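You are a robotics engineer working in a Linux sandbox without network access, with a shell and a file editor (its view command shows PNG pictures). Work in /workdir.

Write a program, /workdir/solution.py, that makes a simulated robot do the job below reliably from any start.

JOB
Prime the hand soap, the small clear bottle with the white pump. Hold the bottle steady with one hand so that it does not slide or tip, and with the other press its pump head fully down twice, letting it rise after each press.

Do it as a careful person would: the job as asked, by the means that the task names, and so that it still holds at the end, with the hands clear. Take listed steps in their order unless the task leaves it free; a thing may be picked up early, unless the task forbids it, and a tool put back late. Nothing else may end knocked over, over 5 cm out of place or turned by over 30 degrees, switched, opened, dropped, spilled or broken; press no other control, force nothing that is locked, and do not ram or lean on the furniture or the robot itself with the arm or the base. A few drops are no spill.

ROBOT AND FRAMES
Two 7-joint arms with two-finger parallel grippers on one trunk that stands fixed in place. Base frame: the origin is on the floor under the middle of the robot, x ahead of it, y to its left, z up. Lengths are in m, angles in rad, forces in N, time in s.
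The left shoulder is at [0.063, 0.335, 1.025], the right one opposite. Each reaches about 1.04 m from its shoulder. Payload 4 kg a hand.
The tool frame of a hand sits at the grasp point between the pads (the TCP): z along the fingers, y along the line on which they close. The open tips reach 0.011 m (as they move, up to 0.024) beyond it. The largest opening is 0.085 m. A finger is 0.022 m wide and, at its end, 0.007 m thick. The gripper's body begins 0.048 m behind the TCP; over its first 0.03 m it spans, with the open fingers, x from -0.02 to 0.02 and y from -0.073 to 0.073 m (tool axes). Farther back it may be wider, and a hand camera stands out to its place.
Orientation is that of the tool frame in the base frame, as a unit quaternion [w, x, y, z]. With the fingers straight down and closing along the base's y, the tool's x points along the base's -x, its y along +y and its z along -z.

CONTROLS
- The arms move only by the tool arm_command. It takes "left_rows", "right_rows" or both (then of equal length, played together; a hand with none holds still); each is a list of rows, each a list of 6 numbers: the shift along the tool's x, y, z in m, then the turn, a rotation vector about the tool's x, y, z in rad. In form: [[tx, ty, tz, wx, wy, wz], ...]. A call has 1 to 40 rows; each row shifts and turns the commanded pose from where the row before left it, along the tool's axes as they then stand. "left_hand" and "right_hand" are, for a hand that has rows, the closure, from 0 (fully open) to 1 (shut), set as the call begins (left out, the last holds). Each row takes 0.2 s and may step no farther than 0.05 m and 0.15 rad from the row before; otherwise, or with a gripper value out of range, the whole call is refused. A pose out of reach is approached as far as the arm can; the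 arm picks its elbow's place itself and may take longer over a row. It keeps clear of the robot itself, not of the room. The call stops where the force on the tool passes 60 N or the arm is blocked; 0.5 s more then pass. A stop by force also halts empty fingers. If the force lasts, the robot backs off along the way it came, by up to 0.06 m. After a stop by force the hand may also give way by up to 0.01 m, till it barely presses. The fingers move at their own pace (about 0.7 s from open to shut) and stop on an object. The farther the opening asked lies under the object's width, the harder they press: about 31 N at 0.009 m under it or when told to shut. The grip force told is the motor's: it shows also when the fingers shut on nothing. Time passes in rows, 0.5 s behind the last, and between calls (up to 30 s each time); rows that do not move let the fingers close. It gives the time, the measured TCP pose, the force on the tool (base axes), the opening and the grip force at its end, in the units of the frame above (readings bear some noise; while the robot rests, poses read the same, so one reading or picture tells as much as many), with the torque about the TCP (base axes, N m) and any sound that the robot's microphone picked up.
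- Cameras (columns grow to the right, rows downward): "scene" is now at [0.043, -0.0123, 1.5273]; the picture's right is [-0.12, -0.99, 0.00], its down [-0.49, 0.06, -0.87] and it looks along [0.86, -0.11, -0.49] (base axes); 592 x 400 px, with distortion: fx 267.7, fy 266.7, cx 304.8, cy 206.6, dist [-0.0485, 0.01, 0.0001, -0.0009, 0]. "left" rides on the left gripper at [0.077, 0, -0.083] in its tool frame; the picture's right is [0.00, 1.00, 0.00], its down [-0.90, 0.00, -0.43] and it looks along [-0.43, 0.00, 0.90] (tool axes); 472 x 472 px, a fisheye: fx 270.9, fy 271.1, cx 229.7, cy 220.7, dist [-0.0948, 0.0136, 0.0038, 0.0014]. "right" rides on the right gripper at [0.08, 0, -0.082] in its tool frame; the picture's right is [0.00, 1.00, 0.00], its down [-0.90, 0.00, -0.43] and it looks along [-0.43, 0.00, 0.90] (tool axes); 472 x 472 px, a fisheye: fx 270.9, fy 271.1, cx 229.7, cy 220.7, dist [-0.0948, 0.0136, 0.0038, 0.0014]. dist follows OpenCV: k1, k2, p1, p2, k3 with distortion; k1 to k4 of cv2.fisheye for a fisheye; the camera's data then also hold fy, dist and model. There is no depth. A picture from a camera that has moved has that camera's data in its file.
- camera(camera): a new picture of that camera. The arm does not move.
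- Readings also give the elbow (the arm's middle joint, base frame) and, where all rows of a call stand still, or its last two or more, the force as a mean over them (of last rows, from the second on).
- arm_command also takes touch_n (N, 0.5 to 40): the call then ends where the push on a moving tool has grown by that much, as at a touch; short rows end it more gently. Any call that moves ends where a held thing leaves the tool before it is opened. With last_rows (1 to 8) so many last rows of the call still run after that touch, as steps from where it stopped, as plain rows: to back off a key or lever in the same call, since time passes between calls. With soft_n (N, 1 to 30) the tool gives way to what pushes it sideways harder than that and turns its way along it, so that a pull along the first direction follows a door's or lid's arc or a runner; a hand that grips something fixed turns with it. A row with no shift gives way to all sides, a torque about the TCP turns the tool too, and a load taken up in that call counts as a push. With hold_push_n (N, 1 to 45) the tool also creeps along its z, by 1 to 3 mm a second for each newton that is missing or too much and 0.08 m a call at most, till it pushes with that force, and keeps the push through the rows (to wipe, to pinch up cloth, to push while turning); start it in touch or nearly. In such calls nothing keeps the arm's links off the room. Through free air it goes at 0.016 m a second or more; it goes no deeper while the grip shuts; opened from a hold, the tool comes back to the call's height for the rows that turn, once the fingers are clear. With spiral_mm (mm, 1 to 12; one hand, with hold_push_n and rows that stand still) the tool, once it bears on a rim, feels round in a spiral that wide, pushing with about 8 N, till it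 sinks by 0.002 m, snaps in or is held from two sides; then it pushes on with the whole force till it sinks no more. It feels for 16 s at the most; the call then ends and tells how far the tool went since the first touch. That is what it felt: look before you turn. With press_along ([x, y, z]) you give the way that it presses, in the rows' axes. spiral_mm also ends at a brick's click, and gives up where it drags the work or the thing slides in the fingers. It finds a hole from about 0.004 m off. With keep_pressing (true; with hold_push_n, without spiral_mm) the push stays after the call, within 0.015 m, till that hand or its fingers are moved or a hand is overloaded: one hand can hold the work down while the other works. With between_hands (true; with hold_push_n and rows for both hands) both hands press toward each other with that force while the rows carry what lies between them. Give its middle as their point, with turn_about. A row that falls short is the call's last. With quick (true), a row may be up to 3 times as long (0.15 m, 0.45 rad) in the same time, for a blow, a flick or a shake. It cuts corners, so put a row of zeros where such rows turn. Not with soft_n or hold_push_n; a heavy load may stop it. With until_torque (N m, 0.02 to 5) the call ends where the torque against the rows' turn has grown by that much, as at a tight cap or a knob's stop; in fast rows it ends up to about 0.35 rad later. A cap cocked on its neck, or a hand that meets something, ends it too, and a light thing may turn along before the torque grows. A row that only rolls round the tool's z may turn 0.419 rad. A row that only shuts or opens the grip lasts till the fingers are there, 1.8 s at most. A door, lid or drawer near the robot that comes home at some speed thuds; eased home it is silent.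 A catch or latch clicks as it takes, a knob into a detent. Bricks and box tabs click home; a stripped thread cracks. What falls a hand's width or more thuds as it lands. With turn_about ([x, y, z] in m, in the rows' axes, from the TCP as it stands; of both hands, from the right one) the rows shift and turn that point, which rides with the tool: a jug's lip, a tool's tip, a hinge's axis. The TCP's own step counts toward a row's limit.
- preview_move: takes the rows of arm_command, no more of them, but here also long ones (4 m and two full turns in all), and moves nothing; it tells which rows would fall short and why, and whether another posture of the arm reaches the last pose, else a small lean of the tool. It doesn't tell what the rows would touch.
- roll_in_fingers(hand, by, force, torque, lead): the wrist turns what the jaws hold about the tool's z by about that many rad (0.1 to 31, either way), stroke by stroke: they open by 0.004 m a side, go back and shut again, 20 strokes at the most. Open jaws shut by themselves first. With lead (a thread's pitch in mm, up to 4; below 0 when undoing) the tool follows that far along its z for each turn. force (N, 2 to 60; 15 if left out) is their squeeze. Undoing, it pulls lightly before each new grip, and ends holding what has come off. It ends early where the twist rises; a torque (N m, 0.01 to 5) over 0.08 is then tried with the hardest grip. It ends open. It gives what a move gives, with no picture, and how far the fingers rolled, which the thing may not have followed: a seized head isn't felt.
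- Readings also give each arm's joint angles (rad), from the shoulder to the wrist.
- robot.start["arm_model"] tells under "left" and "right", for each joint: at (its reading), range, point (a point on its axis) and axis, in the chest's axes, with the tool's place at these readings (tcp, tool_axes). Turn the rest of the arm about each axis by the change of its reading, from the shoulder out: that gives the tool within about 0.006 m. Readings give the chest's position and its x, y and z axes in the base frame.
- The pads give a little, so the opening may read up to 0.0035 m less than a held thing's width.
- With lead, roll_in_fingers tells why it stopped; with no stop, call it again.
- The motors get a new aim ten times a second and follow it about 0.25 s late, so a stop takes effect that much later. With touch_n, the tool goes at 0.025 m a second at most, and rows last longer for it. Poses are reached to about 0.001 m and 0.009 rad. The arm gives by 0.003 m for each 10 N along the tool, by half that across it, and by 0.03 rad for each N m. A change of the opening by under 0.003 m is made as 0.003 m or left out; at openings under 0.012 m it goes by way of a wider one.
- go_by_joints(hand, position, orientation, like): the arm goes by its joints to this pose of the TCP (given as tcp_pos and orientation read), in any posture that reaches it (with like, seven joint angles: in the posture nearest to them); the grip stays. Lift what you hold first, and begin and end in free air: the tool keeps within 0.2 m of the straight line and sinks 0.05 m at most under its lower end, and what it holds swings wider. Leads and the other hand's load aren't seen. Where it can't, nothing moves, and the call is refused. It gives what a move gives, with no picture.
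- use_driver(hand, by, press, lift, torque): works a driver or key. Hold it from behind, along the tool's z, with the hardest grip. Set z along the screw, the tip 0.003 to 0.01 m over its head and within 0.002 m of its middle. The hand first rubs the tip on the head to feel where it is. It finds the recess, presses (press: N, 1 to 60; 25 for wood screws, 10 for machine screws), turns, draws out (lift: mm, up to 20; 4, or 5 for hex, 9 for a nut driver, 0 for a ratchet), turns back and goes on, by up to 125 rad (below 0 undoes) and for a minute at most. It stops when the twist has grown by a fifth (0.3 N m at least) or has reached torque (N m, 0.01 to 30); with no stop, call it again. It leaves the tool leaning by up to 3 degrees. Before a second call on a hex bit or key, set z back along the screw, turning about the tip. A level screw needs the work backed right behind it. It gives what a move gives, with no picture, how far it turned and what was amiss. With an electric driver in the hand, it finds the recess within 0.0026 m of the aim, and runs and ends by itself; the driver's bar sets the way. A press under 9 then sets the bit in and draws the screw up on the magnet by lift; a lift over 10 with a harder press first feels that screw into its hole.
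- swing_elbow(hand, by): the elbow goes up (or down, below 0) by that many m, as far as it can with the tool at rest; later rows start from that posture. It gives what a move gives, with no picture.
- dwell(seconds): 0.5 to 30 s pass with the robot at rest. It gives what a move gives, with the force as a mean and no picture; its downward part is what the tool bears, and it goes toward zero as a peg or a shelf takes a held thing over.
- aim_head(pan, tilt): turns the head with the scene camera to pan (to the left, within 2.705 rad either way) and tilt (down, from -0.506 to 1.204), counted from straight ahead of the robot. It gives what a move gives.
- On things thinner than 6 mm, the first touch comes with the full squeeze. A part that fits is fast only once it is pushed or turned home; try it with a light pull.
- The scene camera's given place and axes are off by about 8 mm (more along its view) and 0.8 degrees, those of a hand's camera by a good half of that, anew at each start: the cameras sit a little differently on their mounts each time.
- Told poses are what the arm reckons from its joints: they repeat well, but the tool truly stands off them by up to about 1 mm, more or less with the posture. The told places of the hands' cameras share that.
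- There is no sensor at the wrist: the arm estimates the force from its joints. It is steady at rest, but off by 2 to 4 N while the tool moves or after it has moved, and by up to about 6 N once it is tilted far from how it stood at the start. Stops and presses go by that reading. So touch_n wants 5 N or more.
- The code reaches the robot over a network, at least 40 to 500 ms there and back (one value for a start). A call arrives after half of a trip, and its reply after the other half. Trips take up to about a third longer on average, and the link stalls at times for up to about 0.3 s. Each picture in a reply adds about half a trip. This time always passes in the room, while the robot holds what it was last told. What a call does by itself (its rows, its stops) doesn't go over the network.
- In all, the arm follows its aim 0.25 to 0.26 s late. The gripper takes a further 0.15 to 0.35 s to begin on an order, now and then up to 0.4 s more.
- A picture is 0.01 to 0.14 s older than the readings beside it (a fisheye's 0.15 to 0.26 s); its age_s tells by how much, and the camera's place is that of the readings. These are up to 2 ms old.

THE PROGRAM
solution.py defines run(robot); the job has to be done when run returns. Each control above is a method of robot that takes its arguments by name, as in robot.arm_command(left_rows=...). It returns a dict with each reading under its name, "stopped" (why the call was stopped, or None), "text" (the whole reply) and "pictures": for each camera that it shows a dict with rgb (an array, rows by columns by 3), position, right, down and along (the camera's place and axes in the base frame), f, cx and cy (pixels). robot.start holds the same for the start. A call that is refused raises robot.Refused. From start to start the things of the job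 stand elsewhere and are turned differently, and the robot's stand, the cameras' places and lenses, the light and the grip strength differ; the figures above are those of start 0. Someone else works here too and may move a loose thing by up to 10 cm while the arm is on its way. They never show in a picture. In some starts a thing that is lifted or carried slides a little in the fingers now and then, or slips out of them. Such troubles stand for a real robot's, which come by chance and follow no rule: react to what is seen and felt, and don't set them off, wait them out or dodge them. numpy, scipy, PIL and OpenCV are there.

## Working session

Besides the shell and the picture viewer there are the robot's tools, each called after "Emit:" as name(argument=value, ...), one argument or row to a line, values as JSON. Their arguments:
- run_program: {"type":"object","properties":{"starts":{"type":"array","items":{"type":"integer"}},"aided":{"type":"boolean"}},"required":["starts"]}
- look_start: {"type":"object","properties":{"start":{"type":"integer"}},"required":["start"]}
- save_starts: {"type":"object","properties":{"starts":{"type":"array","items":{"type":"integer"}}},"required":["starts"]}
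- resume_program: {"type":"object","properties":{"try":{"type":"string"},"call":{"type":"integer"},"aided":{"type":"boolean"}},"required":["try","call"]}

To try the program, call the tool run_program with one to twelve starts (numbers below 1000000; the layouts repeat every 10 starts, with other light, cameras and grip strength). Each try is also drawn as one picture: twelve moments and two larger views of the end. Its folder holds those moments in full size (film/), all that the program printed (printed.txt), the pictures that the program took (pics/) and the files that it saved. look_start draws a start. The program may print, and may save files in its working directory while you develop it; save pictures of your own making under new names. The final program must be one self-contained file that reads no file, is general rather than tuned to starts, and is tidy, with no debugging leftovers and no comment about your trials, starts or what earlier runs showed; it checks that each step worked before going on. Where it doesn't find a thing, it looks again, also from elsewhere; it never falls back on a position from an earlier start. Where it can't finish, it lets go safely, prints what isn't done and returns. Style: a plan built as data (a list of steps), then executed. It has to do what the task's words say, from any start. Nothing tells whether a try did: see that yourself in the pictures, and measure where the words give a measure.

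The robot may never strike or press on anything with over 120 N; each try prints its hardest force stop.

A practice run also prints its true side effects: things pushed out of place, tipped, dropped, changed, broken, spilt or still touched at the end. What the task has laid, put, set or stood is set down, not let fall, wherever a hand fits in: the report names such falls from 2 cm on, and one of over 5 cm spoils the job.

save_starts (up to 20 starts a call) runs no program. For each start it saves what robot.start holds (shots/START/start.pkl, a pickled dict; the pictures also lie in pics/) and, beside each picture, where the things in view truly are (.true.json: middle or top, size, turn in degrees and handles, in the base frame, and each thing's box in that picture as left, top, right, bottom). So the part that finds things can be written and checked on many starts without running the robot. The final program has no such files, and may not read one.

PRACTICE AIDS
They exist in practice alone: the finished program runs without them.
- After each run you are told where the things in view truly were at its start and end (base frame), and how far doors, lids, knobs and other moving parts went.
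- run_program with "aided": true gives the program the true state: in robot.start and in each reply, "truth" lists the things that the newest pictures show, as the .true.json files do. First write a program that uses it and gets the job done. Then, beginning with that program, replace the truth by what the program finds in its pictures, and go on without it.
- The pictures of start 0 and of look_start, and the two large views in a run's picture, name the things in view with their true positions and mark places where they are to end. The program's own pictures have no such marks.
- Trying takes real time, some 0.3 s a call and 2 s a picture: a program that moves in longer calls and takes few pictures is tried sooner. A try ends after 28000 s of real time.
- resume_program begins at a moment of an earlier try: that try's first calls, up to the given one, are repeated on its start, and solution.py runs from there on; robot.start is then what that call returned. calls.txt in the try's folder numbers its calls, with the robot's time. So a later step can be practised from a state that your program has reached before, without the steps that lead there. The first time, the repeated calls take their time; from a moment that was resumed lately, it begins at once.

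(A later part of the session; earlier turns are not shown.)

```bash
cd /workdir; ls; cat mk.sh; cat src/10_head.py
```

```text
cal0.py
geo.py
lib0.py
mk.sh
pics
runs
shots
solution.py
src
start0
tdbg.py
tgrid.py
tmp
tov.py
tplan.py
tvis.py
cat src/10_head.py src/20_vision.py src/30_plan.py > tmp/planlib.py
"""Prime the hand soap: one hand holds the bottle, the other presses its pump twice.

The cameras are first calibrated against each other on the worktop's grain. The bottle is
found by the outline of its white pump, and looked at again before every move near it.
"""
import itertools
from dataclasses import dataclass

import cv2
import numpy as np
from scipy import ndimage
from scipy.optimize import minimize
from scipy.spatial.transform import Rotation

HANDS = ("left", "right")
OTHER = {"left": "right", "right": "left"}
SIDE = {"left": 1.0, "right": -1.0}
UP = np.array([0.0, 0.0, 1.0])

# The bottle, in m. Depths count down from the top of the risen pump head.
HEIGHT = 0.185
BODY_THICKNESS = 0.046
COLLAR_WIDTH = 0.032
STROKE = 0.010
NOZZLE_TO_BODY = np.radians(143)      # from the body's long axis to the nozzle
HEAD_SHAPE = [(0.0, 0.004, 0.0105), (0.004, 0.013, 0.006), (0.013, 0.024, 0.004)]
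COLLAR_SHAPE = [(0.024, 0.029, 0.008), (0.029, 0.031, 0.014), (0.031, 0.046, 0.016)]
NOZZLE_LINE = [(0.0, 0.003), (0.026, 0.004), (0.036, 0.008)]      # (reach, depth)
NOZZLE_RADIUS = 0.0033

# The lower edge of the shut fingertips in the tool frame: it presses the pump.
FINGERTIP = np.array([-0.011, 0.0, 0.024])


# ---------------------------------------------------------------- poses

def heading(azimuth):
    return np.array([np.cos(azimuth), np.sin(azimuth), 0.0])


def wrap(angle):
    return (angle + np.pi) % (2 * np.pi) - np.pi


def tool_axes(azimuth, pitch):
    """Fingers along the azimuth and pitched down, closing level, with the camera on top."""
    z = heading(azimuth) * np.cos(pitch) - UP * np.sin(pitch)
    x = heading(azimuth) * np.sin(pitch) + UP * np.cos(pitch)
    return np.column_stack([x, np.cross(z, x), z])


def tool_pose(reading, hand):
    turn = Rotation.from_quat(reading[f"{hand}_orientation"], scalar_first=True)
    return np.array(reading[f"{hand}_tcp_pos"]), turn.as_matrix()


def rows_between(start, goal, step):
    """Rows of arm_command for a straight move, at most step long each."""
    shift = goal[0] - start[0]
    turn = Rotation.from_matrix(start[1].T @ goal[1]).as_rotvec()
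    count = int(max(np.linalg.norm(shift) / step, np.linalg.norm(turn) / 0.08)) + 1
    axes = [start[1] @ Rotation.from_rotvec(turn * i / count).as_matrix() for i in range(count)]
    return [(np.append(shift @ a, turn) / count).tolist() for a in axes]


@dataclass
class Bottle:
    top: np.ndarray       # middle of the risen pump head's top
    nozzle: float         # azimuth of the nozzle
    scores: tuple = ()    # how well each picture bears this out

    def differs(self, other, distance, angle):
        return (np.linalg.norm((self.top - other.top)[:2]) > distance
                or abs(wrap(self.nozzle - other.nozzle)) > angle)
```

```bash
cd /workdir; cat src/20_vision.py
```

```text
# ---------------------------------------------------------------- cameras

class View:
    """One picture. Its camera's told place is corrected by a shift and turn in the camera's axes."""

    def __init__(self, camera, picture):
        self.camera, self.picture = camera, picture
        told = np.column_stack([picture["right"], picture["down"], picture["along"]])
        self.told = np.array(picture["position"]), Rotation.from_matrix(told).as_matrix()
        self.whiteness = np.log(picture["rgb"].min(2).astype(np.float32) + 20)
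        self.correct(np.zeros(6))

    def correct(self, error):
        self.origin = self.told[0] + self.told[1] @ error[:3]
        self.axes = self.told[1] @ Rotation.from_rotvec(error[3:]).as_matrix()

    def project(self, points):
        x, y, z = np.moveaxis((points - self.origin) @ self.axes, -1, 0)
        k = self.picture["dist"]
        if self.picture["model"] == "fisheye":
            radius = np.hypot(x, y) + 1e-9
            angle = np.minimum(np.arctan2(radius, z), 1.5)
            scale = angle * np.polyval([k[3], k[2], k[1], k[0], 1.0], angle ** 2) / radius
            u, v = x * scale, y * scale
        else:
            x, y = x / np.maximum(z, 1e-3), y / np.maximum(z, 1e-3)
            square = x * x + y * y
            scale = np.polyval([k[4], k[1], k[0], 1.0], np.minimum(square, 3.0))
            u = x * scale + 2 * k[2] * x * y + k[3] * (square + 2 * x * x)
            v = y * scale + 2 * k[3] * x * y + k[2] * (square + 2 * y * y)
        return self.picture["f"] * u + self.picture["cx"], self.picture["fy"] * v + self.picture["cy"]

    def sample(self, points):
        """Whiteness at a 2-D array of points; black outside the picture."""
        u, v = self.project(points)
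        return cv2.remap(self.whiteness, u.astype(np.float32), v.astype(np.float32), cv2.INTER_LINEAR,
                         borderValue=float(np.log(20)))

    def facing(self, points):
        """At these points: the line of sight, and the level and upward directions across it."""
        sight = points - self.origin
        sight /= np.linalg.norm(sight, axis=-1, keepdims=True)
        level = np.cross(sight, UP)
        level /= np.linalg.norm(level, axis=-1, keepdims=True) + 1e-9
        return sight, level, np.cross(level, sight)


def level_grid(x_range, y_range, height, spacing):
    xs, ys = np.meshgrid(np.arange(*x_range, spacing), np.arange(*y_range, spacing), indexing="ij")
    return np.dstack([xs, ys, np.full(xs.shape, height)])


def grain(view, grid):
    """The worktop's fine pattern as this view shows it, laid flat."""
    flat = view.sample(grid)
    return cv2.GaussianBlur(flat, (0, 0), 1.0) - cv2.GaussianBlur(flat, (0, 0), 5.0)


def grain_matches(first, second, grid, half=16, search=20):
    """Pairs of grid places at which two flat pictures show the same piece of pattern."""
    reach, spacing, pairs = half + search, grid[1, 0, 0] - grid[0, 0, 0], []
    for i, j in itertools.product(*(range(reach, size - reach, 2 * half) for size in first.shape)):
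        piece = first[i - half:i + half + 1, j - half:j + half + 1]
        if piece.std() < 0.02:
            continue
        fit = cv2.matchTemplate(second[i - reach:i + reach + 1, j - reach:j + reach + 1], piece, cv2.TM_CCOEFF_NORMED)
        _, best, _, (column, row) = cv2.minMaxLoc(fit)
        if best < 0.65 or not (0 < row < 2 * search and 0 < column < 2 * search):
            continue
        around = fit[row - 1:row + 2, column - 1:column + 2]
        slope = np.array([around[2, 1] - around[0, 1], around[1, 2] - around[1, 0]]) / 2
        twist = (around[0, 0] + around[2, 2] - around[0, 2] - around[2, 0]) / 4
        bend = np.array([[around[0, 1] + around[2, 1] - 2 * best, twist],
                         [twist, around[1, 0] + around[1, 2] - 2 * best]])
        if np.linalg.eigvalsh(bend).max() < -0.04:      # a true peak, not a ridge along an edge
            shift = np.array([row, column]) - search - np.linalg.solve(bend, slope)
            pairs.append((grid[i, j], grid[i, j] + np.append(shift * spacing, 0.0)))
    return np.array(pairs).reshape(-1, 2, 3)


class Calibration:
    """Finds the worktop's height and how each camera sits on its mount, from views of the worktop."""
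    CAMERAS = ("left", "right", "scene")
    AREA = (0.35, 1.1), (-0.3, 0.55)
    MOUNT_SPREAD = [0.004, 0.004, 0.006, 0.007, 0.007, 0.007]
    POSE_SPREAD = [0.0005] * 3 + [0.0012] * 3

    def __init__(self, views):
        grids = [level_grid(*self.AREA, height, 0.0015) for height in np.arange(0.79, 1.04, 0.03)]
        self.grid = max(grids, key=lambda grid: sum(
            len(grain_matches(grain(a, grid), grain(b, grid), grid)) for a, b in itertools.combinations(views, 2)))
        self.worktop = self.grid[0, 0, 2]
        self.views, self.grains, self.matches = [], [], []
        self.mounts = {camera: np.zeros(6) for camera in self.CAMERAS}

    def add(self, views):
        for view in views:
            flat = grain(view, self.grid)
            self.matches += [(i, len(self.views), grain_matches(earlier, flat, self.grid))
                             for i, earlier in enumerate(self.grains)]
            self.views.append(view)
            self.grains.append(flat)
        self.solve()

    def effect(self, index, points):
        """How the unknowns (height, 6 a mount, 6 a view) move the places where this view's rays land."""
        origin, axes = self.views[index].told
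        rays = points - origin
        slant = rays[:, :2] / rays[:, 2:]
        moves = np.concatenate([np.broadcast_to(axes.T, (len(rays), 3, 3)), np.cross(axes.T, rays[:, None])], 1)
        landing = (moves[..., :2] - moves[..., 2:] * slant[:, None]).transpose(0, 2, 1)
        effect = np.zeros((len(rays), 2, 1 + 6 * (len(self.CAMERAS) + len(self.views))))
        effect[..., 0] = slant
        for block in (self.CAMERAS.index(self.views[index].camera), len(self.CAMERAS) + index):
            effect[..., 1 + 6 * block:7 + 6 * block] = landing
        return effect

    def solve(self):
        design = np.concatenate([self.effect(a, pairs[:, 0]) - self.effect(b, pairs[:, 1])
                                 for a, b, pairs in self.matches])
        apart = np.concatenate([pairs[:, 1, :2] - pairs[:, 0, :2] for _, _, pairs in self.matches])
        spread = np.concatenate([[0.02], self.MOUNT_SPREAD * 2, np.multiply(self.MOUNT_SPREAD, 2),
                                 self.POSE_SPREAD * len(self.views)])
        unknowns = np.zeros(len(spread))
        for tolerance in np.geomspace(0.03, 0.0007, 14):
            miss = np.linalg.norm(design @ unknowns - apart, axis=1)
            weight = np.repeat(1 / (tolerance ** 2 + miss ** 2) * tolerance, 2)
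            rows = design.reshape(-1, len(spread)) * weight[:, None]
            unknowns = np.linalg.solve(rows.T @ rows + np.diag(spread ** -2.0), rows.T @ (apart.ravel() * weight))
        self.support = int((miss < 0.002).sum())
        self.worktop = self.grid[0, 0, 2] + unknowns[0]
        self.mounts = dict(zip(self.CAMERAS, unknowns[1:].reshape(-1, 6)))
        for view in self.views:
            view.correct(self.mounts[view.camera])


# ---------------------------------------------------------------- the pump in the pictures

ROUGH, FINE = 0.002, 0.0007     # blur of the outlines for searching and for measuring


def pump_candidates(views, worktop, count):
    """The places where the views best agree on a small white head above a white collar."""
    tops = level_grid((0.35, 1.05), (-0.4, 0.4), worktop + HEIGHT, 0.003)
    total = np.zeros(tops.shape[:2])
    for view in views:
        sight, level, upward = view.facing(tops)
        steep = np.abs(sight[..., 2:])
        inside, contrast = [], []
        for depth, radius, half_height, angles in ((0.002, 0.0105, 0.002, (0, 45, 90, 135, 180)),
                                                   (0.039, 0.016, 0.008, (0, -45, -90, -135, 180))):
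            tall = radius * steep + half_height * np.sqrt(1 - steep ** 2)
            for angle in np.radians(angles):
                rim = radius * np.cos(angle) * level + tall * np.sin(angle) * upward
                beyond = 0.006 * (np.cos(angle) * level + np.sin(angle) * upward)
                inside.append(view.sample(tops - depth * UP + 0.55 * rim))
                contrast.append(inside[-1] - view.sample(tops - depth * UP + rim + beyond))
        total += np.tanh(np.array(contrast) / 0.3).mean(0) - np.minimum(1.5 * np.std(inside, 0), 0.6)
    total = ndimage.gaussian_filter(total, 0.7)
    peaks = np.argwhere(total == ndimage.maximum_filter(total, 9))
    return [tops[tuple(peak)] for peak in sorted(peaks, key=lambda peak: -total[tuple(peak)])[:count]]


class Outline:
    """What one view shows round a place, for comparing with the pump's outline."""
    CIRCLE = np.array([heading(angle) for angle in np.linspace(0, 2 * np.pi, 24, endpoint=False)])
    SPAN = 0.06

    def __init__(self, view, top, blur):
        self.view, self.centre = view, top - 0.022 * UP
        self.sight, self.level, self.upward = view.facing(self.centre)
        self.distance = np.linalg.norm(self.centre - view.origin)
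        self.pixel = max(blur, 0.7 * self.distance / view.picture["f"]) / 1.3
        self.middle = int(self.SPAN / self.pixel)
        steps = np.arange(-self.middle, self.middle + 1) * self.pixel
        self.image = view.sample(self.centre + steps[:, None, None] * self.upward + steps[:, None] * self.level)
        slopes = self.slopes(self.image)
        self.edges = slopes / (np.hypot(*slopes) + 0.5)

    @staticmethod
    def slopes(image):
        smooth = cv2.GaussianBlur(image, (0, 0), 1.2)
        return np.array([cv2.Sobel(smooth, cv2.CV_32F, 1, 0), cv2.Sobel(smooth, cv2.CV_32F, 0, 1)])

    def solids(self, bottle, shape):
        """Point sets whose convex hulls make up the nozzle and these round parts."""
        for upper, lower, radius in shape:
            yield np.vstack([bottle.top - depth * UP + radius * self.CIRCLE for depth in (upper, lower)])
        out, across = heading(bottle.nozzle), heading(bottle.nozzle + np.pi / 2)
        ring = NOZZLE_RADIUS * self.CIRCLE[::2, :2] @ [across, UP]
        rings = [bottle.top + reach * out - depth * UP + ring for reach, depth in NOZZLE_LINE]
        yield from map(np.vstack, zip(rings, rings[1:]))

    def silhouette(self, bottle, shape):
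        size, fine = 2 * self.middle + 1, 3
        mask = np.zeros((size * fine, size * fine), np.uint8)
        for points in self.solids(bottle, shape):
            rays = points - self.view.origin
            flat = rays @ np.column_stack([self.level, self.upward]) * self.distance / (rays @ self.sight)[:, None]
            corners = ((flat / self.pixel + self.middle + 0.5) * fine - 0.5) * 16
            cv2.fillConvexPoly(mask, cv2.convexHull(np.round(corners).astype(np.int32)), 255, shift=4)
        return cv2.resize(mask, (size, size), interpolation=cv2.INTER_AREA).astype(np.float32)

    def score(self, bottle):
        """High where the picture darkens outward all along the outline, near 0 where it is unrelated."""
        slopes = self.slopes(self.silhouette(bottle, HEAD_SHAPE + COLLAR_SHAPE))
        return float((slopes * self.edges).sum() / (np.hypot(*slopes).sum() + 1.0))


def fit_pump(views, guess, blur, any_nozzle=False):
    """The pump's place and its nozzle's azimuth near a guess."""
    outlines = [Outline(view, guess.top, blur) for view in views]

    def score(bottle):
        return np.mean([outline.score(bottle) for outline in outlines])

    def moved(by):
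        return Bottle(guess.top + 2 * blur * by[:3], guess.nozzle + 0.1 * by[3])

    if any_nozzle:
        guess = max((Bottle(guess.top, angle) for angle in np.arange(0, 2 * np.pi, np.pi / 24)), key=score)
    best = minimize(lambda by: -score(moved(by)), np.zeros(4), method="Nelder-Mead",
                    options=dict(initial_simplex=np.eye(5, 4) - 0.2, xatol=0.05, fatol=1e-3, maxfev=200))
    bottle = moved(best.x)
    bottle.scores = [outline.score(bottle) for outline in outlines]
    return bottle


def find_bottle(views, worktop):
    """The best fit of the pump anywhere on the worktop, from views that look down on it."""
    rough = [fit_pump(views, Bottle(top, 0.0), ROUGH, any_nozzle=True) for top in pump_candidates(views, worktop, 4)]
    best = max(rough, key=lambda bottle: sum(bottle.scores))
    return fit_pump(views, fit_pump(views, best, ROUGH, any_nozzle=True), FINE)


def head_likeness(before, now, bottle):
    """How alike two pictures from one place show the spot where the risen head belongs; 1 at most."""
    first, second = (Outline(view, bottle.top, FINE) for view in (before, now))
    head = cv2.dilate(first.silhouette(bottle, HEAD_SHAPE), np.ones((5, 5))) > 127
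    shifts = itertools.product(range(-4, 5), repeat=2)
    return max(np.corrcoef(first.edges[:, head].ravel(), np.roll(second.edges, shift, (1, 2))[:, head].ravel())[0, 1]
               for shift in shifts)
```

```bash
cd /workdir; cat src/30_plan.py
```

```text
# ---------------------------------------------------------------- reach

# Balls (x, y, z, radius) round the hand and wrist, in the tool frame.
HAND_BALLS = np.array(
    [(0, 0, z, 0.05) for z in (-0.31, -0.26, -0.21, -0.16)]
    + [(0, 0, -0.12, 0.043), (0, 0, -0.085, 0.04), (0.083, 0, -0.097, 0.025)]
    + [(0.055, y, -0.16, 0.028) for y in (-0.03, 0.03)]
    + [(0, side * y, z, 0.018) for side in (-1, 1) for y, z in ((0.03, -0.035), (0.053, -0.062))]
    + [(0, 0, z, 0.014) for z in (-0.02, 0.012)])
TRUNK_BALLS = np.array([(-0.08, 0, z, 0.06) for z in np.arange(0.8, 1.5, 0.1)] + [(-0.02, 0, 1.52, 0.11)])
# Boxes (low corner, high corner) that the arms keep out of; heights count from the worktop.
KEEP_OUT = np.array([
    [(0.30, -2.0, -1.0), (2.0, 2.0, 0.04)],     # the worktop and what lies flat on it
    [(0.79, 0.20, -1.0), (2.0, 2.0, 0.11)],     # crockery
    [(0.93, -2.0, -1.0), (2.0, -0.28, 0.4)],    # the tap
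    [(0.78, -2.0, 0.43), (2.0, 2.0, 2.0)]])     # wall cupboards
SEEDS = np.array([(0.4 + swivel, 0.5, swivel, 1.6, roll, bend, -roll)
                  for swivel in (-1.0, -0.4, 0.2)
                  for roll, bend in ((0, 0.9), (0, -0.9), (-1.4, 1.3), (1.4, -1.3), (1.4, 1.3), (-1.4, -1.3))])


class Arm:
    """Kinematics of one arm, for many postures at once."""

    def __init__(self, start, hand):
        model = start["arm_model"][hand]
        chest, origin = np.array(start["chest axes"]), np.array(start["chest position"])
        self.hand = hand
        self.at = np.array(model["at"])
        self.low, self.high = np.array(model["range"]).T
        self.points = np.array(model["point"]) @ chest + origin
        self.axes = np.array(model["axis"]) @ chest
        self.tcp = np.array(model["tcp"]) @ chest + origin
        self.tool = (np.array(model["tool_axes"]) @ chest).T

    def forward(self, joints):
        """Joint points, joint axes, TCP and tool axes."""
        turn, shift = Rotation.identity(len(joints)), np.zeros((len(joints), 3))
        points, axes = [], []
        for point, axis, angle in zip(self.points, self.axes, (joints - self.at).T):
            points.append(turn.apply(point) + shift)
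            axes.append(turn.apply(axis))
            step = Rotation.from_rotvec(axes[-1] * angle[:, None])
            turn, shift = step * turn, step.apply(shift - points[-1]) + points[-1]
        return np.stack(points, 1), np.stack(axes, 1), turn.apply(self.tcp) + shift, turn.as_matrix() @ self.tool

    def solve(self, joints, places, axes, rounds):
        """The postures nearest to joints for these poses, and whether they reach them."""
        for _ in range(rounds):
            points, joint_axes, tcp, tool = self.forward(joints)
            twist = Rotation.from_matrix(axes @ tool.transpose(0, 2, 1)).as_rotvec()
            miss = np.hstack([places - tcp, 0.3 * twist])
            jac = np.concatenate([np.cross(joint_axes, tcp[:, None] - points), 0.3 * joint_axes], 2)
            step = (jac @ np.linalg.solve(jac.transpose(0, 2, 1) @ jac + 2e-4 * np.eye(6), miss[..., None]))[..., 0]
            step /= np.maximum(1.0, np.abs(step).max(1, keepdims=True) / 0.3)
            joints = np.clip(joints + step, self.low, self.high)
        return joints, np.linalg.norm(miss, axis=1) < 0.002

    def balls(self, joints):
        """Balls (x, y, z, radius) that cover the arm and the hand."""
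        points, _, tcp, tool = self.forward(joints)
        links = [points[:, a] + (points[:, b] - points[:, a]) * share
                 for a, b in ((1, 3), (3, 5)) for share in np.arange(0.0, 1.0, 0.2)]
        hand = tcp[:, None] + HAND_BALLS[:, :3] @ tool.transpose(0, 2, 1)
        centres = np.concatenate([np.stack(links, 1), hand], 1)
        radii = np.append(np.full(len(links), 0.055), HAND_BALLS[:, 3])
        return np.dstack([centres, np.broadcast_to(radii, centres.shape[:2])])

    def strain(self, joints, worktop):
        """What a posture costs: joints near their ends, a straight wrist or elbow, tight room."""
        balls = self.balls(joints)
        elbow = self.forward(joints)[0][:, 3]
        return (shortfall(np.minimum(joints - self.low, self.high - joints).min(1), 0.06, 0.35)
                + shortfall(np.abs(joints[:, 5]), 0.1, 0.5)
                + shortfall(joints[:, 3], 0.2, 1.1)
                + shortfall(gap(balls, TRUNK_BALLS), 0.02, 0.08)
                + shortfall(room_gap(balls, worktop), 0.0, 0.02)
                + shortfall(elbow[:, 2] - worktop, 0.13, 0.3)
                + shortfall(elbow[:, 1] * SIDE[self.hand], 0.05, 0.3))

    def routes(self, paths, worktop):
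        """For each path (poses joined by straight moves): cost and postures along it from every seed."""
        places = np.repeat([[pose[0] for pose in path] for path in paths], len(SEEDS), 0)
        axes = np.repeat([[pose[1] for pose in path] for path in paths], len(SEEDS), 0)
        joints, cost, postures = np.tile(SEEDS, (len(paths), 1)), 0.0, []
        for i in reversed(range(places.shape[1])):
            solved, reached = self.solve(joints, places[:, i], axes[:, i], 15 if postures else 40)
            strain = np.where(reached, self.strain(solved, worktop), np.inf)
            if postures:
                strain += shortfall(1.6 - np.abs(solved - joints).max(1), 0.0, 0.8)
                strain[solved[:, 5] * joints[:, 5] < 0] = np.inf
            joints, cost = solved, np.maximum(cost, strain)
            postures.insert(0, joints)
        return cost.reshape(len(paths), -1), np.stack(postures, 1).reshape(len(paths), len(SEEDS), -1, 7)


def shortfall(value, least, enough):
    """No cost from enough on, rising to 1 at least, and endless below that."""
    return np.where(value < least, np.inf, np.clip((enough - value) / (enough - least), 0.0, 1.0) ** 2)


def gap(balls, others):
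    """The smallest gap between two sets of balls; leading axes are broadcast."""
    a, b = balls[..., :, None, :], others[..., None, :, :]
    return (np.linalg.norm(a[..., :3] - b[..., :3], axis=-1) - a[..., 3] - b[..., 3]).min((-1, -2))


def room_gap(balls, worktop):
    centres = balls[..., None, :3] - worktop * UP
    outside = np.maximum(0.0, np.maximum(KEEP_OUT[:, 0] - centres, centres - KEEP_OUT[:, 1]))
    return (np.linalg.norm(outside, axis=-1) - balls[..., 3:]).min((-1, -2))


@dataclass
class Hold:
    """A grip across the body's broad faces or, where that is out of reach, round the collar."""
    hand: str
    on_body: bool
    turn: float       # azimuth of the fingers: from the body's long axis, or outright for the collar
    pitch: float
    back: float       # how far behind the grip the hand comes down
    cost: float

    @property
    def width(self):
        return BODY_THICKNESS if self.on_body else COLLAR_WIDTH

    def path(self, bottle):
        """Poses: high up, before the bottle, round the bottle."""
        azimuth = self.turn + (bottle.nozzle - NOZZLE_TO_BODY if self.on_body else 0.0)
        ahead, axes = heading(azimuth), tool_axes(azimuth, self.pitch)
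        grip = bottle.top - (0.098 if self.on_body else 0.04) * UP - 0.008 * ahead
        high = bottle.top + 0.11 * UP - (0.06 + self.back / 2) * ahead
        return [(high, axes), (grip + 0.04 * UP - self.back * ahead, axes), (grip, axes)]


@dataclass
class Press:
    """The way the shut fingertips come down on the pump head."""
    hand: str
    azimuth: float
    pitch: float
    back: float       # how far behind the pump the hand waits and watches
    cost: float

    def pose(self, bottle, above):
        axes = tool_axes(self.azimuth, self.pitch)
        return bottle.top + above * UP - axes @ FINGERTIP, axes

    def path(self, bottle):
        """Poses: watching from behind, over the head, head pressed."""
        over, pressed = self.pose(bottle, 0.025), self.pose(bottle, -STROKE)
        watch = bottle.top + 0.11 * UP - self.back * heading(self.azimuth)
        return [(watch, over[1]), over, pressed]


def workable(arm, ways, bottle):
    """(cost, way, postures along it) for the ways that this arm can go."""
    costs, postures = arm.routes([way.path(bottle) for way in ways], bottle.top[2] - HEIGHT)
    return [(cost.min() + way.cost, way, joints[cost.argmin()])
            for way, cost, joints in zip(ways, costs, postures) if np.isfinite(cost.min())]


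def pairings(arms, bottle):
    """Workable (cost, hold, its postures, press, its postures), the best first."""
    outward = {hand: np.arctan2(*(bottle.top - arms[hand].points[1])[1::-1]) for hand in HANDS}
    turns = np.linspace(-0.9, 0.9, 9)
    found = []
    for hand, other in OTHER.items():
        holds = [Hold(hand, True, end + skew, pitch, back, 8 * abs(skew) + 3 * abs(pitch - 0.2) + 8 * (0.11 - back))
                 for end in (0.0, np.pi) for skew in (0.0, -0.08, 0.08)
                 for pitch in (0.12, 0.2, 0.33) for back in (0.11, 0.08, 0.05)]
        holds += [Hold(hand, False, outward[hand] + turn, 0.1, 0.09, 4.0) for turn in turns]
        presses = [Press(other, outward[other] + turn, pitch, back, 0.5 * (0.9 - pitch) + 0.3 * abs(turn) + 2 * back)
                   for turn in turns for pitch in (0.25, 0.45, 0.65, 0.9) for back in (0.19 - 0.08 * pitch, 0.22)]
        presses = [(*item, arms[other].balls(item[2])) for item in workable(arms[other], presses, bottle)]
        for hold_cost, hold, hold_joints in workable(arms[hand], holds, bottle):
            hold_balls = arms[hand].balls(hold_joints)
            for press_cost, press, press_joints, press_balls in presses:
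                room = (shortfall(gap(hold_balls, press_balls[0]).min(), 0.035, 0.08)
                        + shortfall(gap(press_balls, hold_balls[-1]).min(), 0.014, 0.04))
                found.append((hold_cost + press_cost + room, hold, hold_joints, press, press_joints))
    return sorted((item for item in found if np.isfinite(item[0])), key=lambda item: item[0])
```

```bash
cd /workdir; cat solution.py | tail -n 220; cat tvis.py; cat tov.py; cat tplan.py; ls runs
```

```text
class Arm:
    """Kinematics of one arm, for many postures at once."""

    def __init__(self, start, hand):
        model = start["arm_model"][hand]
        chest, origin = np.array(start["chest axes"]), np.array(start["chest position"])
        self.hand = hand
        self.at = np.array(model["at"])
        self.low, self.high = np.array(model["range"]).T
        self.points = np.array(model["point"]) @ chest + origin
        self.axes = np.array(model["axis"]) @ chest
        self.tcp = np.array(model["tcp"]) @ chest + origin
        self.tool = (np.array(model["tool_axes"]) @ chest).T

    def forward(self, joints):
        """Joint points, joint axes, TCP and tool axes."""
        turn, shift = Rotation.identity(len(joints)), np.zeros((len(joints), 3))
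        points, axes = [], []
        for point, axis, angle in zip(self.points, self.axes, (joints - self.at).T):
            points.append(turn.apply(point) + shift)
            axes.append(turn.apply(axis))
            step = Rotation.from_rotvec(axes[-1] * angle[:, None])
            turn, shift = step * turn, step.apply(shift - points[-1]) + points[-1]
        return np.stack(points, 1), np.stack(axes, 1), turn.apply(self.tcp) + shift, turn.as_matrix() @ self.tool

    def solve(self, joints, places, axes, rounds):
        """The postures nearest to joints for these poses, and whether they reach them."""
        for _ in range(rounds):
            points, joint_axes, tcp, tool = self.forward(joints)
            twist = Rotation.from_matrix(axes @ tool.transpose(0, 2, 1)).as_rotvec()
            miss = np.hstack([places - tcp, 0.3 * twist])
            jac = np.concatenate([np.cross(joint_axes, tcp[:, None] - points), 0.3 * joint_axes], 2)
            step = (jac @ np.linalg.solve(jac.transpose(0, 2, 1) @ jac + 2e-4 * np.eye(6), miss[..., None]))[..., 0]
            step /= np.maximum(1.0, np.abs(step).max(1, keepdims=True) / 0.3)
            joints = np.clip(joints + step, self.low, self.high)
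        return joints, np.linalg.norm(miss, axis=1) < 0.002

    def balls(self, joints):
        """Balls (x, y, z, radius) that cover the arm and the hand."""
        points, _, tcp, tool = self.forward(joints)
        links = [points[:, a] + (points[:, b] - points[:, a]) * share
                 for a, b in ((1, 3), (3, 5)) for share in np.arange(0.0, 1.0, 0.2)]
        hand = tcp[:, None] + HAND_BALLS[:, :3] @ tool.transpose(0, 2, 1)
        centres = np.concatenate([np.stack(links, 1), hand], 1)
        radii = np.append(np.full(len(links), 0.055), HAND_BALLS[:, 3])
        return np.dstack([centres, np.broadcast_to(radii, centres.shape[:2])])

    def strain(self, joints, worktop):
        """What a posture costs: joints near their ends, a straight wrist or elbow, tight room."""
        balls = self.balls(joints)
        elbow = self.forward(joints)[0][:, 3]
        return (shortfall(np.minimum(joints - self.low, self.high - joints).min(1), 0.06, 0.35)
                + shortfall(np.abs(joints[:, 5]), 0.1, 0.5)
                + shortfall(joints[:, 3], 0.2, 1.1)
                + shortfall(gap(balls, TRUNK_BALLS), 0.02, 0.08)
                + shortfall(room_gap(balls, worktop), 0.0, 0.02)
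                + shortfall(elbow[:, 2] - worktop, 0.13, 0.3)
                + shortfall(elbow[:, 1] * SIDE[self.hand], 0.05, 0.3))

    def routes(self, paths, worktop):
        """For each path (poses joined by straight moves): cost and postures along it from every seed."""
        places = np.repeat([[pose[0] for pose in path] for path in paths], len(SEEDS), 0)
        axes = np.repeat([[pose[1] for pose in path] for path in paths], len(SEEDS), 0)
        joints, cost, postures = np.tile(SEEDS, (len(paths), 1)), 0.0, []
        for i in reversed(range(places.shape[1])):
            solved, reached = self.solve(joints, places[:, i], axes[:, i], 15 if postures else 40)
            strain = np.where(reached, self.strain(solved, worktop), np.inf)
            if postures:
                strain += shortfall(1.6 - np.abs(solved - joints).max(1), 0.0, 0.8)
                strain[solved[:, 5] * joints[:, 5] < 0] = np.inf
            joints, cost = solved, np.maximum(cost, strain)
            postures.insert(0, joints)
        return cost.reshape(len(paths), -1), np.stack(postures, 1).reshape(len(paths), len(SEEDS), -1, 7)


def shortfall(value, least, enough):
    """No cost from enough on, rising to 1 at least, and endless below that."""
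    return np.where(value < least, np.inf, np.clip((enough - value) / (enough - least), 0.0, 1.0) ** 2)


def gap(balls, others):
    """The smallest gap between two sets of balls; leading axes are broadcast."""
    a, b = balls[..., :, None, :], others[..., None, :, :]
    return (np.linalg.norm(a[..., :3] - b[..., :3], axis=-1) - a[..., 3] - b[..., 3]).min((-1, -2))


def room_gap(balls, worktop):
    centres = balls[..., None, :3] - worktop * UP
    outside = np.maximum(0.0, np.maximum(KEEP_OUT[:, 0] - centres, centres - KEEP_OUT[:, 1]))
    return (np.linalg.norm(outside, axis=-1) - balls[..., 3:]).min((-1, -2))


@dataclass
class Hold:
    """A grip across the body's broad faces or, where that is out of reach, round the collar."""
    hand: str
    on_body: bool
    turn: float       # azimuth of the fingers: from the body's long axis, or outright for the collar
    pitch: float
    back: float       # how far behind the grip the hand comes down
    cost: float

    @property
    def width(self):
        return BODY_THICKNESS if self.on_body else COLLAR_WIDTH

    def path(self, bottle):
        """Poses: high up, before the bottle, round the bottle."""
        azimuth = self.turn + (bottle.nozzle - NOZZLE_TO_BODY if self.on_body else 0.0)
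        ahead, axes = heading(azimuth), tool_axes(azimuth, self.pitch)
        grip = bottle.top - (0.098 if self.on_body else 0.04) * UP - 0.008 * ahead
        high = bottle.top + 0.11 * UP - (0.06 + self.back / 2) * ahead
        return [(high, axes), (grip + 0.04 * UP - self.back * ahead, axes), (grip, axes)]


@dataclass
class Press:
    """The way the shut fingertips come down on the pump head."""
    hand: str
    azimuth: float
    pitch: float
    back: float       # how far behind the pump the hand waits and watches
    cost: float

    def pose(self, bottle, above):
        axes = tool_axes(self.azimuth, self.pitch)
        return bottle.top + above * UP - axes @ FINGERTIP, axes

    def path(self, bottle):
        """Poses: watching from behind, over the head, head pressed."""
        over, pressed = self.pose(bottle, 0.025), self.pose(bottle, -STROKE)
        watch = bottle.top + 0.11 * UP - self.back * heading(self.azimuth)
        return [(watch, over[1]), over, pressed]


def workable(arm, ways, bottle):
    """(cost, way, postures along it) for the ways that this arm can go."""
    costs, postures = arm.routes([way.path(bottle) for way in ways], bottle.top[2] - HEIGHT)
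    return [(cost.min() + way.cost, way, joints[cost.argmin()])
            for way, cost, joints in zip(ways, costs, postures) if np.isfinite(cost.min())]


def pairings(arms, bottle):
    """Workable (cost, hold, its postures, press, its postures), the best first."""
    outward = {hand: np.arctan2(*(bottle.top - arms[hand].points[1])[1::-1]) for hand in HANDS}
    turns = np.linspace(-0.9, 0.9, 9)
    found = []
    for hand, other in OTHER.items():
        holds = [Hold(hand, True, end + skew, pitch, back, 8 * abs(skew) + 3 * abs(pitch - 0.2) + 8 * (0.11 - back))
                 for end in (0.0, np.pi) for skew in (0.0, -0.08, 0.08)
                 for pitch in (0.12, 0.2, 0.33) for back in (0.11, 0.08, 0.05)]
        holds += [Hold(hand, False, outward[hand] + turn, 0.1, 0.09, 4.0) for turn in turns]
        presses = [Press(other, outward[other] + turn, pitch, back, 0.5 * (0.9 - pitch) + 0.3 * abs(turn) + 2 * back)
                   for turn in turns for pitch in (0.25, 0.45, 0.65, 0.9) for back in (0.19 - 0.08 * pitch, 0.22)]
        presses = [(*item, arms[other].balls(item[2])) for item in workable(arms[other], presses, bottle)]
        for hold_cost, hold, hold_joints in workable(arms[hand], holds, bottle):
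            hold_balls = arms[hand].balls(hold_joints)
            for press_cost, press, press_joints, press_balls in presses:
                room = (shortfall(gap(hold_balls, press_balls[0]).min(), 0.035, 0.08)
                        + shortfall(gap(press_balls, hold_balls[-1]).min(), 0.014, 0.04))
                found.append((hold_cost + press_cost + room, hold, hold_joints, press, press_joints))
    return sorted((item for item in found if np.isfinite(item[0])), key=lambda item: item[0])


import pickle
def run(robot):
    np.set_printoptions(precision=4,suppress=True,linewidth=200)
    s=robot.start; st={'r':s}; shots=[('start',c,p,s['truth']) for c,p in s['pictures'].items()]; aim={}
    def truth(r): return {x['name']:x for x in r['truth']}
    def true_bottle(r):
        b=truth(r)['hand soap bottle']
        return Bottle(np.array(b['centre'])+[0,0,0.105],np.radians(b['yaw'])+NOZZLE_TO_BODY)
    arms={h:Arm(s,h) for h in HANDS}
    def jump(h,pose,like):
        st['r']=robot.go_by_joints(hand=h,position=pose[0].tolist(),orientation=Rotation.from_matrix(pose[1]).as_quat(scalar_first=True).tolist(),like=list(map(float,like)))
        aim[h]=pose
        print('jump',h,st['r']['stopped'],st['r'][h+'_joint angles'],np.abs(st['r'][h+'_joint angles']-like).max())
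    def move(h,pose,step=0.03,**kw):
        st['r']=robot.arm_command(**{h+'_rows':rows_between(aim[h],pose,step)+[[0]*6]*2},**kw); aim[h]=pose
        r=st['r']; print('move',h,r['stopped'],np.array(r[h+'_tcp_pos'])-pose[0],r[h+'_joint angles'],r[h+'_contact_force'])
    def look(tag,*cams):
        for c in cams:
            r=robot.camera(camera=c); shots.append((tag,c,r['pictures'][c],r['truth']))
        print(tag,st['r']['t'],[(x['centre'],x.get('yaw'),x.get('now')) for x in r['truth'] if 'soap' in x['name']])
        return true_bottle(r)
    for h in HANDS:
        pose=(np.array([0.40,0.26*SIDE[h],1.25]),tool_axes(-0.6*SIDE[h],0.65))
        c,j=arms[h].routes([[pose]],0.91)
        jump(h,pose,j[0,c[0].argmin(),0])
    robot.aim_head(pan=0,tilt=0.7)
    bottle=look('survey','left','right','scene')
    c,hold,hj,press,pj=pairings(arms,bottle)[0]
    print(hold,press)
    H,P=hold.hand,press.hand
    try:
        jump(H,hold.path(bottle)[0],hj[0]); jump(P,press.path(bottle)[0],pj[0])
        st['r']=robot.arm_command(**{P+'_rows':[[0]*6]*4,P+'_hand':1.0})
        if look('high',H,P).differs(bottle,0.005,0.1): print('MOVED'); return
        move(H,hold.path(bottle)[1])
        if look('before',H,P).differs(bottle,0.005,0.1): print('MOVED'); return
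        move(H,hold.path(bottle)[2],0.015)
        if look('round',H,P).differs(bottle,0.005,0.1): print('MOVED'); return
        r=st['r']=robot.arm_command(**{H+'_rows':[[0]*6]*5,H+'_hand':1-(hold.width-0.007)/0.085})
        print(r[H+'_gripper_width'],r[H+'_gripper_force'],r[H+'_mean force'])
        look('held',H,P)
        move(P,press.pose(bottle,0.025))
        for d in (0.004,-0.012,-0.016,-0.020,-0.024):
            move(P,press.pose(bottle,d),0.005); r=st['r']; p,A=tool_pose(r,P)
            print('   ',(p+A@FINGERTIP-bottle.top)*1000,r[P+'_mean force'],truth(r).get('hand soap pump',{}).get('now'))
            if d==0.004: f0=r[P+'_mean force'][2]
            if r[P+'_mean force'][2]-f0>18: break
        look('down',H)
        move(P,press.pose(bottle,0.025),0.01); look('up',H)
        move(P,press.path(bottle)[0])
        st['r']=robot.arm_command(**{H+'_rows':[[0]*6]*4,H+'_hand':0.0})
        move(H,hold.path(bottle)[1]); move(H,hold.path(bottle)[0]); look('end',H,P)
    finally:
        pickle.dump(shots,open('shots.pkl','wb'))
import os; os.environ['OMP_NUM_THREADS']='1'; os.environ['OPENBLAS_NUM_THREADS']='1'
import sys,pickle,time,glob; sys.path.insert(0,'tmp')
from planlib import *
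from multiprocessing import Pool
cv2.setNumThreads(1)
np.set_printoptions(precision=1,suppress=True,linewidth=200)
def one(f):
    sh=pickle.load(open(f,'rb')); out=[]; rng=np.random.default_rng(0)
    def views(tag): return [View(c,p) for t,c,p,_ in sh if t==tag]
    def truth(tag):
        b=[x for x in [s for s in sh if s[0]==tag][0][3] if x['name']=='hand soap bottle'][0]
        return np.array(b['centre'])+[0,0,.105],np.radians(b['yaw'])
    v=views('survey'); cal=Calibration(v); cal.add(views('start')+v); out.append(f[9:15])
    for tag in ('survey','high','before','round'):
        if tag!='survey': v=views(tag)
        if tag=='high': cal.add(v)
        elif tag=='before': cal.add(v[:1]); v[1].correct(cal.mounts[v[1].camera])
        else:
            for w in v: w.correct(cal.mounts[w.camera])
        b=find_bottle(v,cal.worktop) if tag in('survey','high') else fit_pump(v,fit_pump(v,b,ROUGH),FINE)
        p,y=truth(tag)
        false=[fit_pump(v,fit_pump(v,Bottle(t,0),ROUGH,True),FINE) for t in pump_candidates(v,cal.worktop,5) if np.linalg.norm(t-b.top)>0.02]
        fs=max(false,key=lambda b:sum(b.scores))
        out.append(f' | {tag[0]} {(b.top-p)*1000} {np.degrees(wrap(b.nozzle-NOZZLE_TO_BODY-y)):.0f} {(np.array(b.scores)*100).astype(int)} f{(np.array(fs.scores)*100).astype(int)}')
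    W=[views(t)[0] for t in ('held','down','up')]
    for w in W: w.correct(cal.mounts[w.camera])
    out.append(' like %.2f %.2f'%(head_likeness(W[0],W[1],b),head_likeness(W[0],W[2],b)))
    return ''.join(out)
if __name__=='__main__':
    with Pool(2) as p:
        for o in p.map(one,sorted(glob.glob('runs/004_*/shots.pkl'))): print(o)
import sys,pickle,time,glob; sys.path.insert(0,'tmp')
from planlib import *
def overlay(view,b,sunk=0.,size=300):
    o=Outline(view,b.top,0.0007); px=2*0.055/size; st=(np.arange(size)-size/2)*px
    u,v=view.project(o.centre-st[:,None,None]*o.upward+st[:,None]*o.level)
    im=cv2.remap(view.picture['rgb'][:,:,::-1].copy(),u.astype(np.float32),v.astype(np.float32),cv2.INTER_CUBIC)
    m=np.zeros((size,size),np.uint8)
    for pts in o.solids(b,sunk):
        r=pts-view.origin; f=r@np.column_stack([o.level,-o.upward])*o.distance/(r@o.sight)[:,None]
        cv2.fillConvexPoly(m,cv2.convexHull(np.round((f/px+size/2)*16).astype(np.int32)),255,shift=4)
    for c in cv2.findContours(m,cv2.RETR_LIST,cv2.CHAIN_APPROX_NONE)[0]:
        for p in c[::3,0]: im[p[1],p[0]]=(0,0,255)
    return im
if __name__=='__main__':
  rows=[]
  for n in (2,3,6,9):
    sh=pickle.load(open(f'runs/004_start{n}/shots.pkl','rb'))
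    def views(tag): return [View(c,p) for t,c,p,_ in sh if t==tag]
    cal=Calibration(views('survey')); h=views('high'); cal.add(views('start')+views('survey')+h+views('before')[:1])
    V=views('before')[:1]+views('round')+views('down')+views('up')
    for w in V: w.correct(cal.mounts[w.camera])
    b,_=find_bottle(h,cal.worktop)
    rows.append(np.hstack([overlay(w,b,0.0105*(i==4)) for i,w in enumerate(h[:1]+V)]))
  cv2.imwrite('tmp/a.png',np.vstack(rows))
import sys,pickle,time; sys.path.insert(0,'tmp')
from planlib import *
np.set_printoptions(precision=2,suppress=True,linewidth=200)
s=pickle.load(open('shots/0/start.pkl','rb'))
arms={h:Arm(s,h) for h in HANDS}
print(arms['right'].forward(np.array([[0.436, 0.654, 0.136, 2.321, -2.96, 1.314, 3.028]]))[2:])
L=[(.693,-.042,170),(.538,.096,-130),(.651,-.039,29),(.601,.062,155),(.85,.051,15),(.634,-.033,-138),(.874,-.104,74),(.604,.091,72),(.691,-.045,105),(.622,.087,100),(.5,0,0),(.95,0,90),(.85,.05,100),(.45,.15,10),(.97,-.15,0)]
for x,y,a in L:
    t=time.time(); b=Bottle(np.array([x,y,1.095]),np.radians(a)+NOZZLE_TO_BODY)
    P=pairings(arms,b)
    if not P: print(x,y,a,'NONE'); continue
    c,h,hj,p,pj=P[0]
    z=h.path(b)[2][1][:,2]
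    print(x,y,a,len(P),'%.2f %.1fs'%(c,time.time()-t),h.hand,h.on_body,'az %.0f'%np.degrees(np.arctan2(z[1],z[0])),h.pitch,h.back,'| press az %.0f'%np.degrees(p.azimuth),p.pitch,'%.2f'%p.back,'gap %.3f'%gap(arms[p.hand].balls(pj),arms[h.hand].balls(hj)[-1]).min())
    print('    ',hj[0],hj[2],pj[0],pj[2])
002_start0
003_start7
004_start0
004_start1
004_start17
004_start2
004_start3
004_start4
004_start5
004_start6
004_start8
004_start9
```

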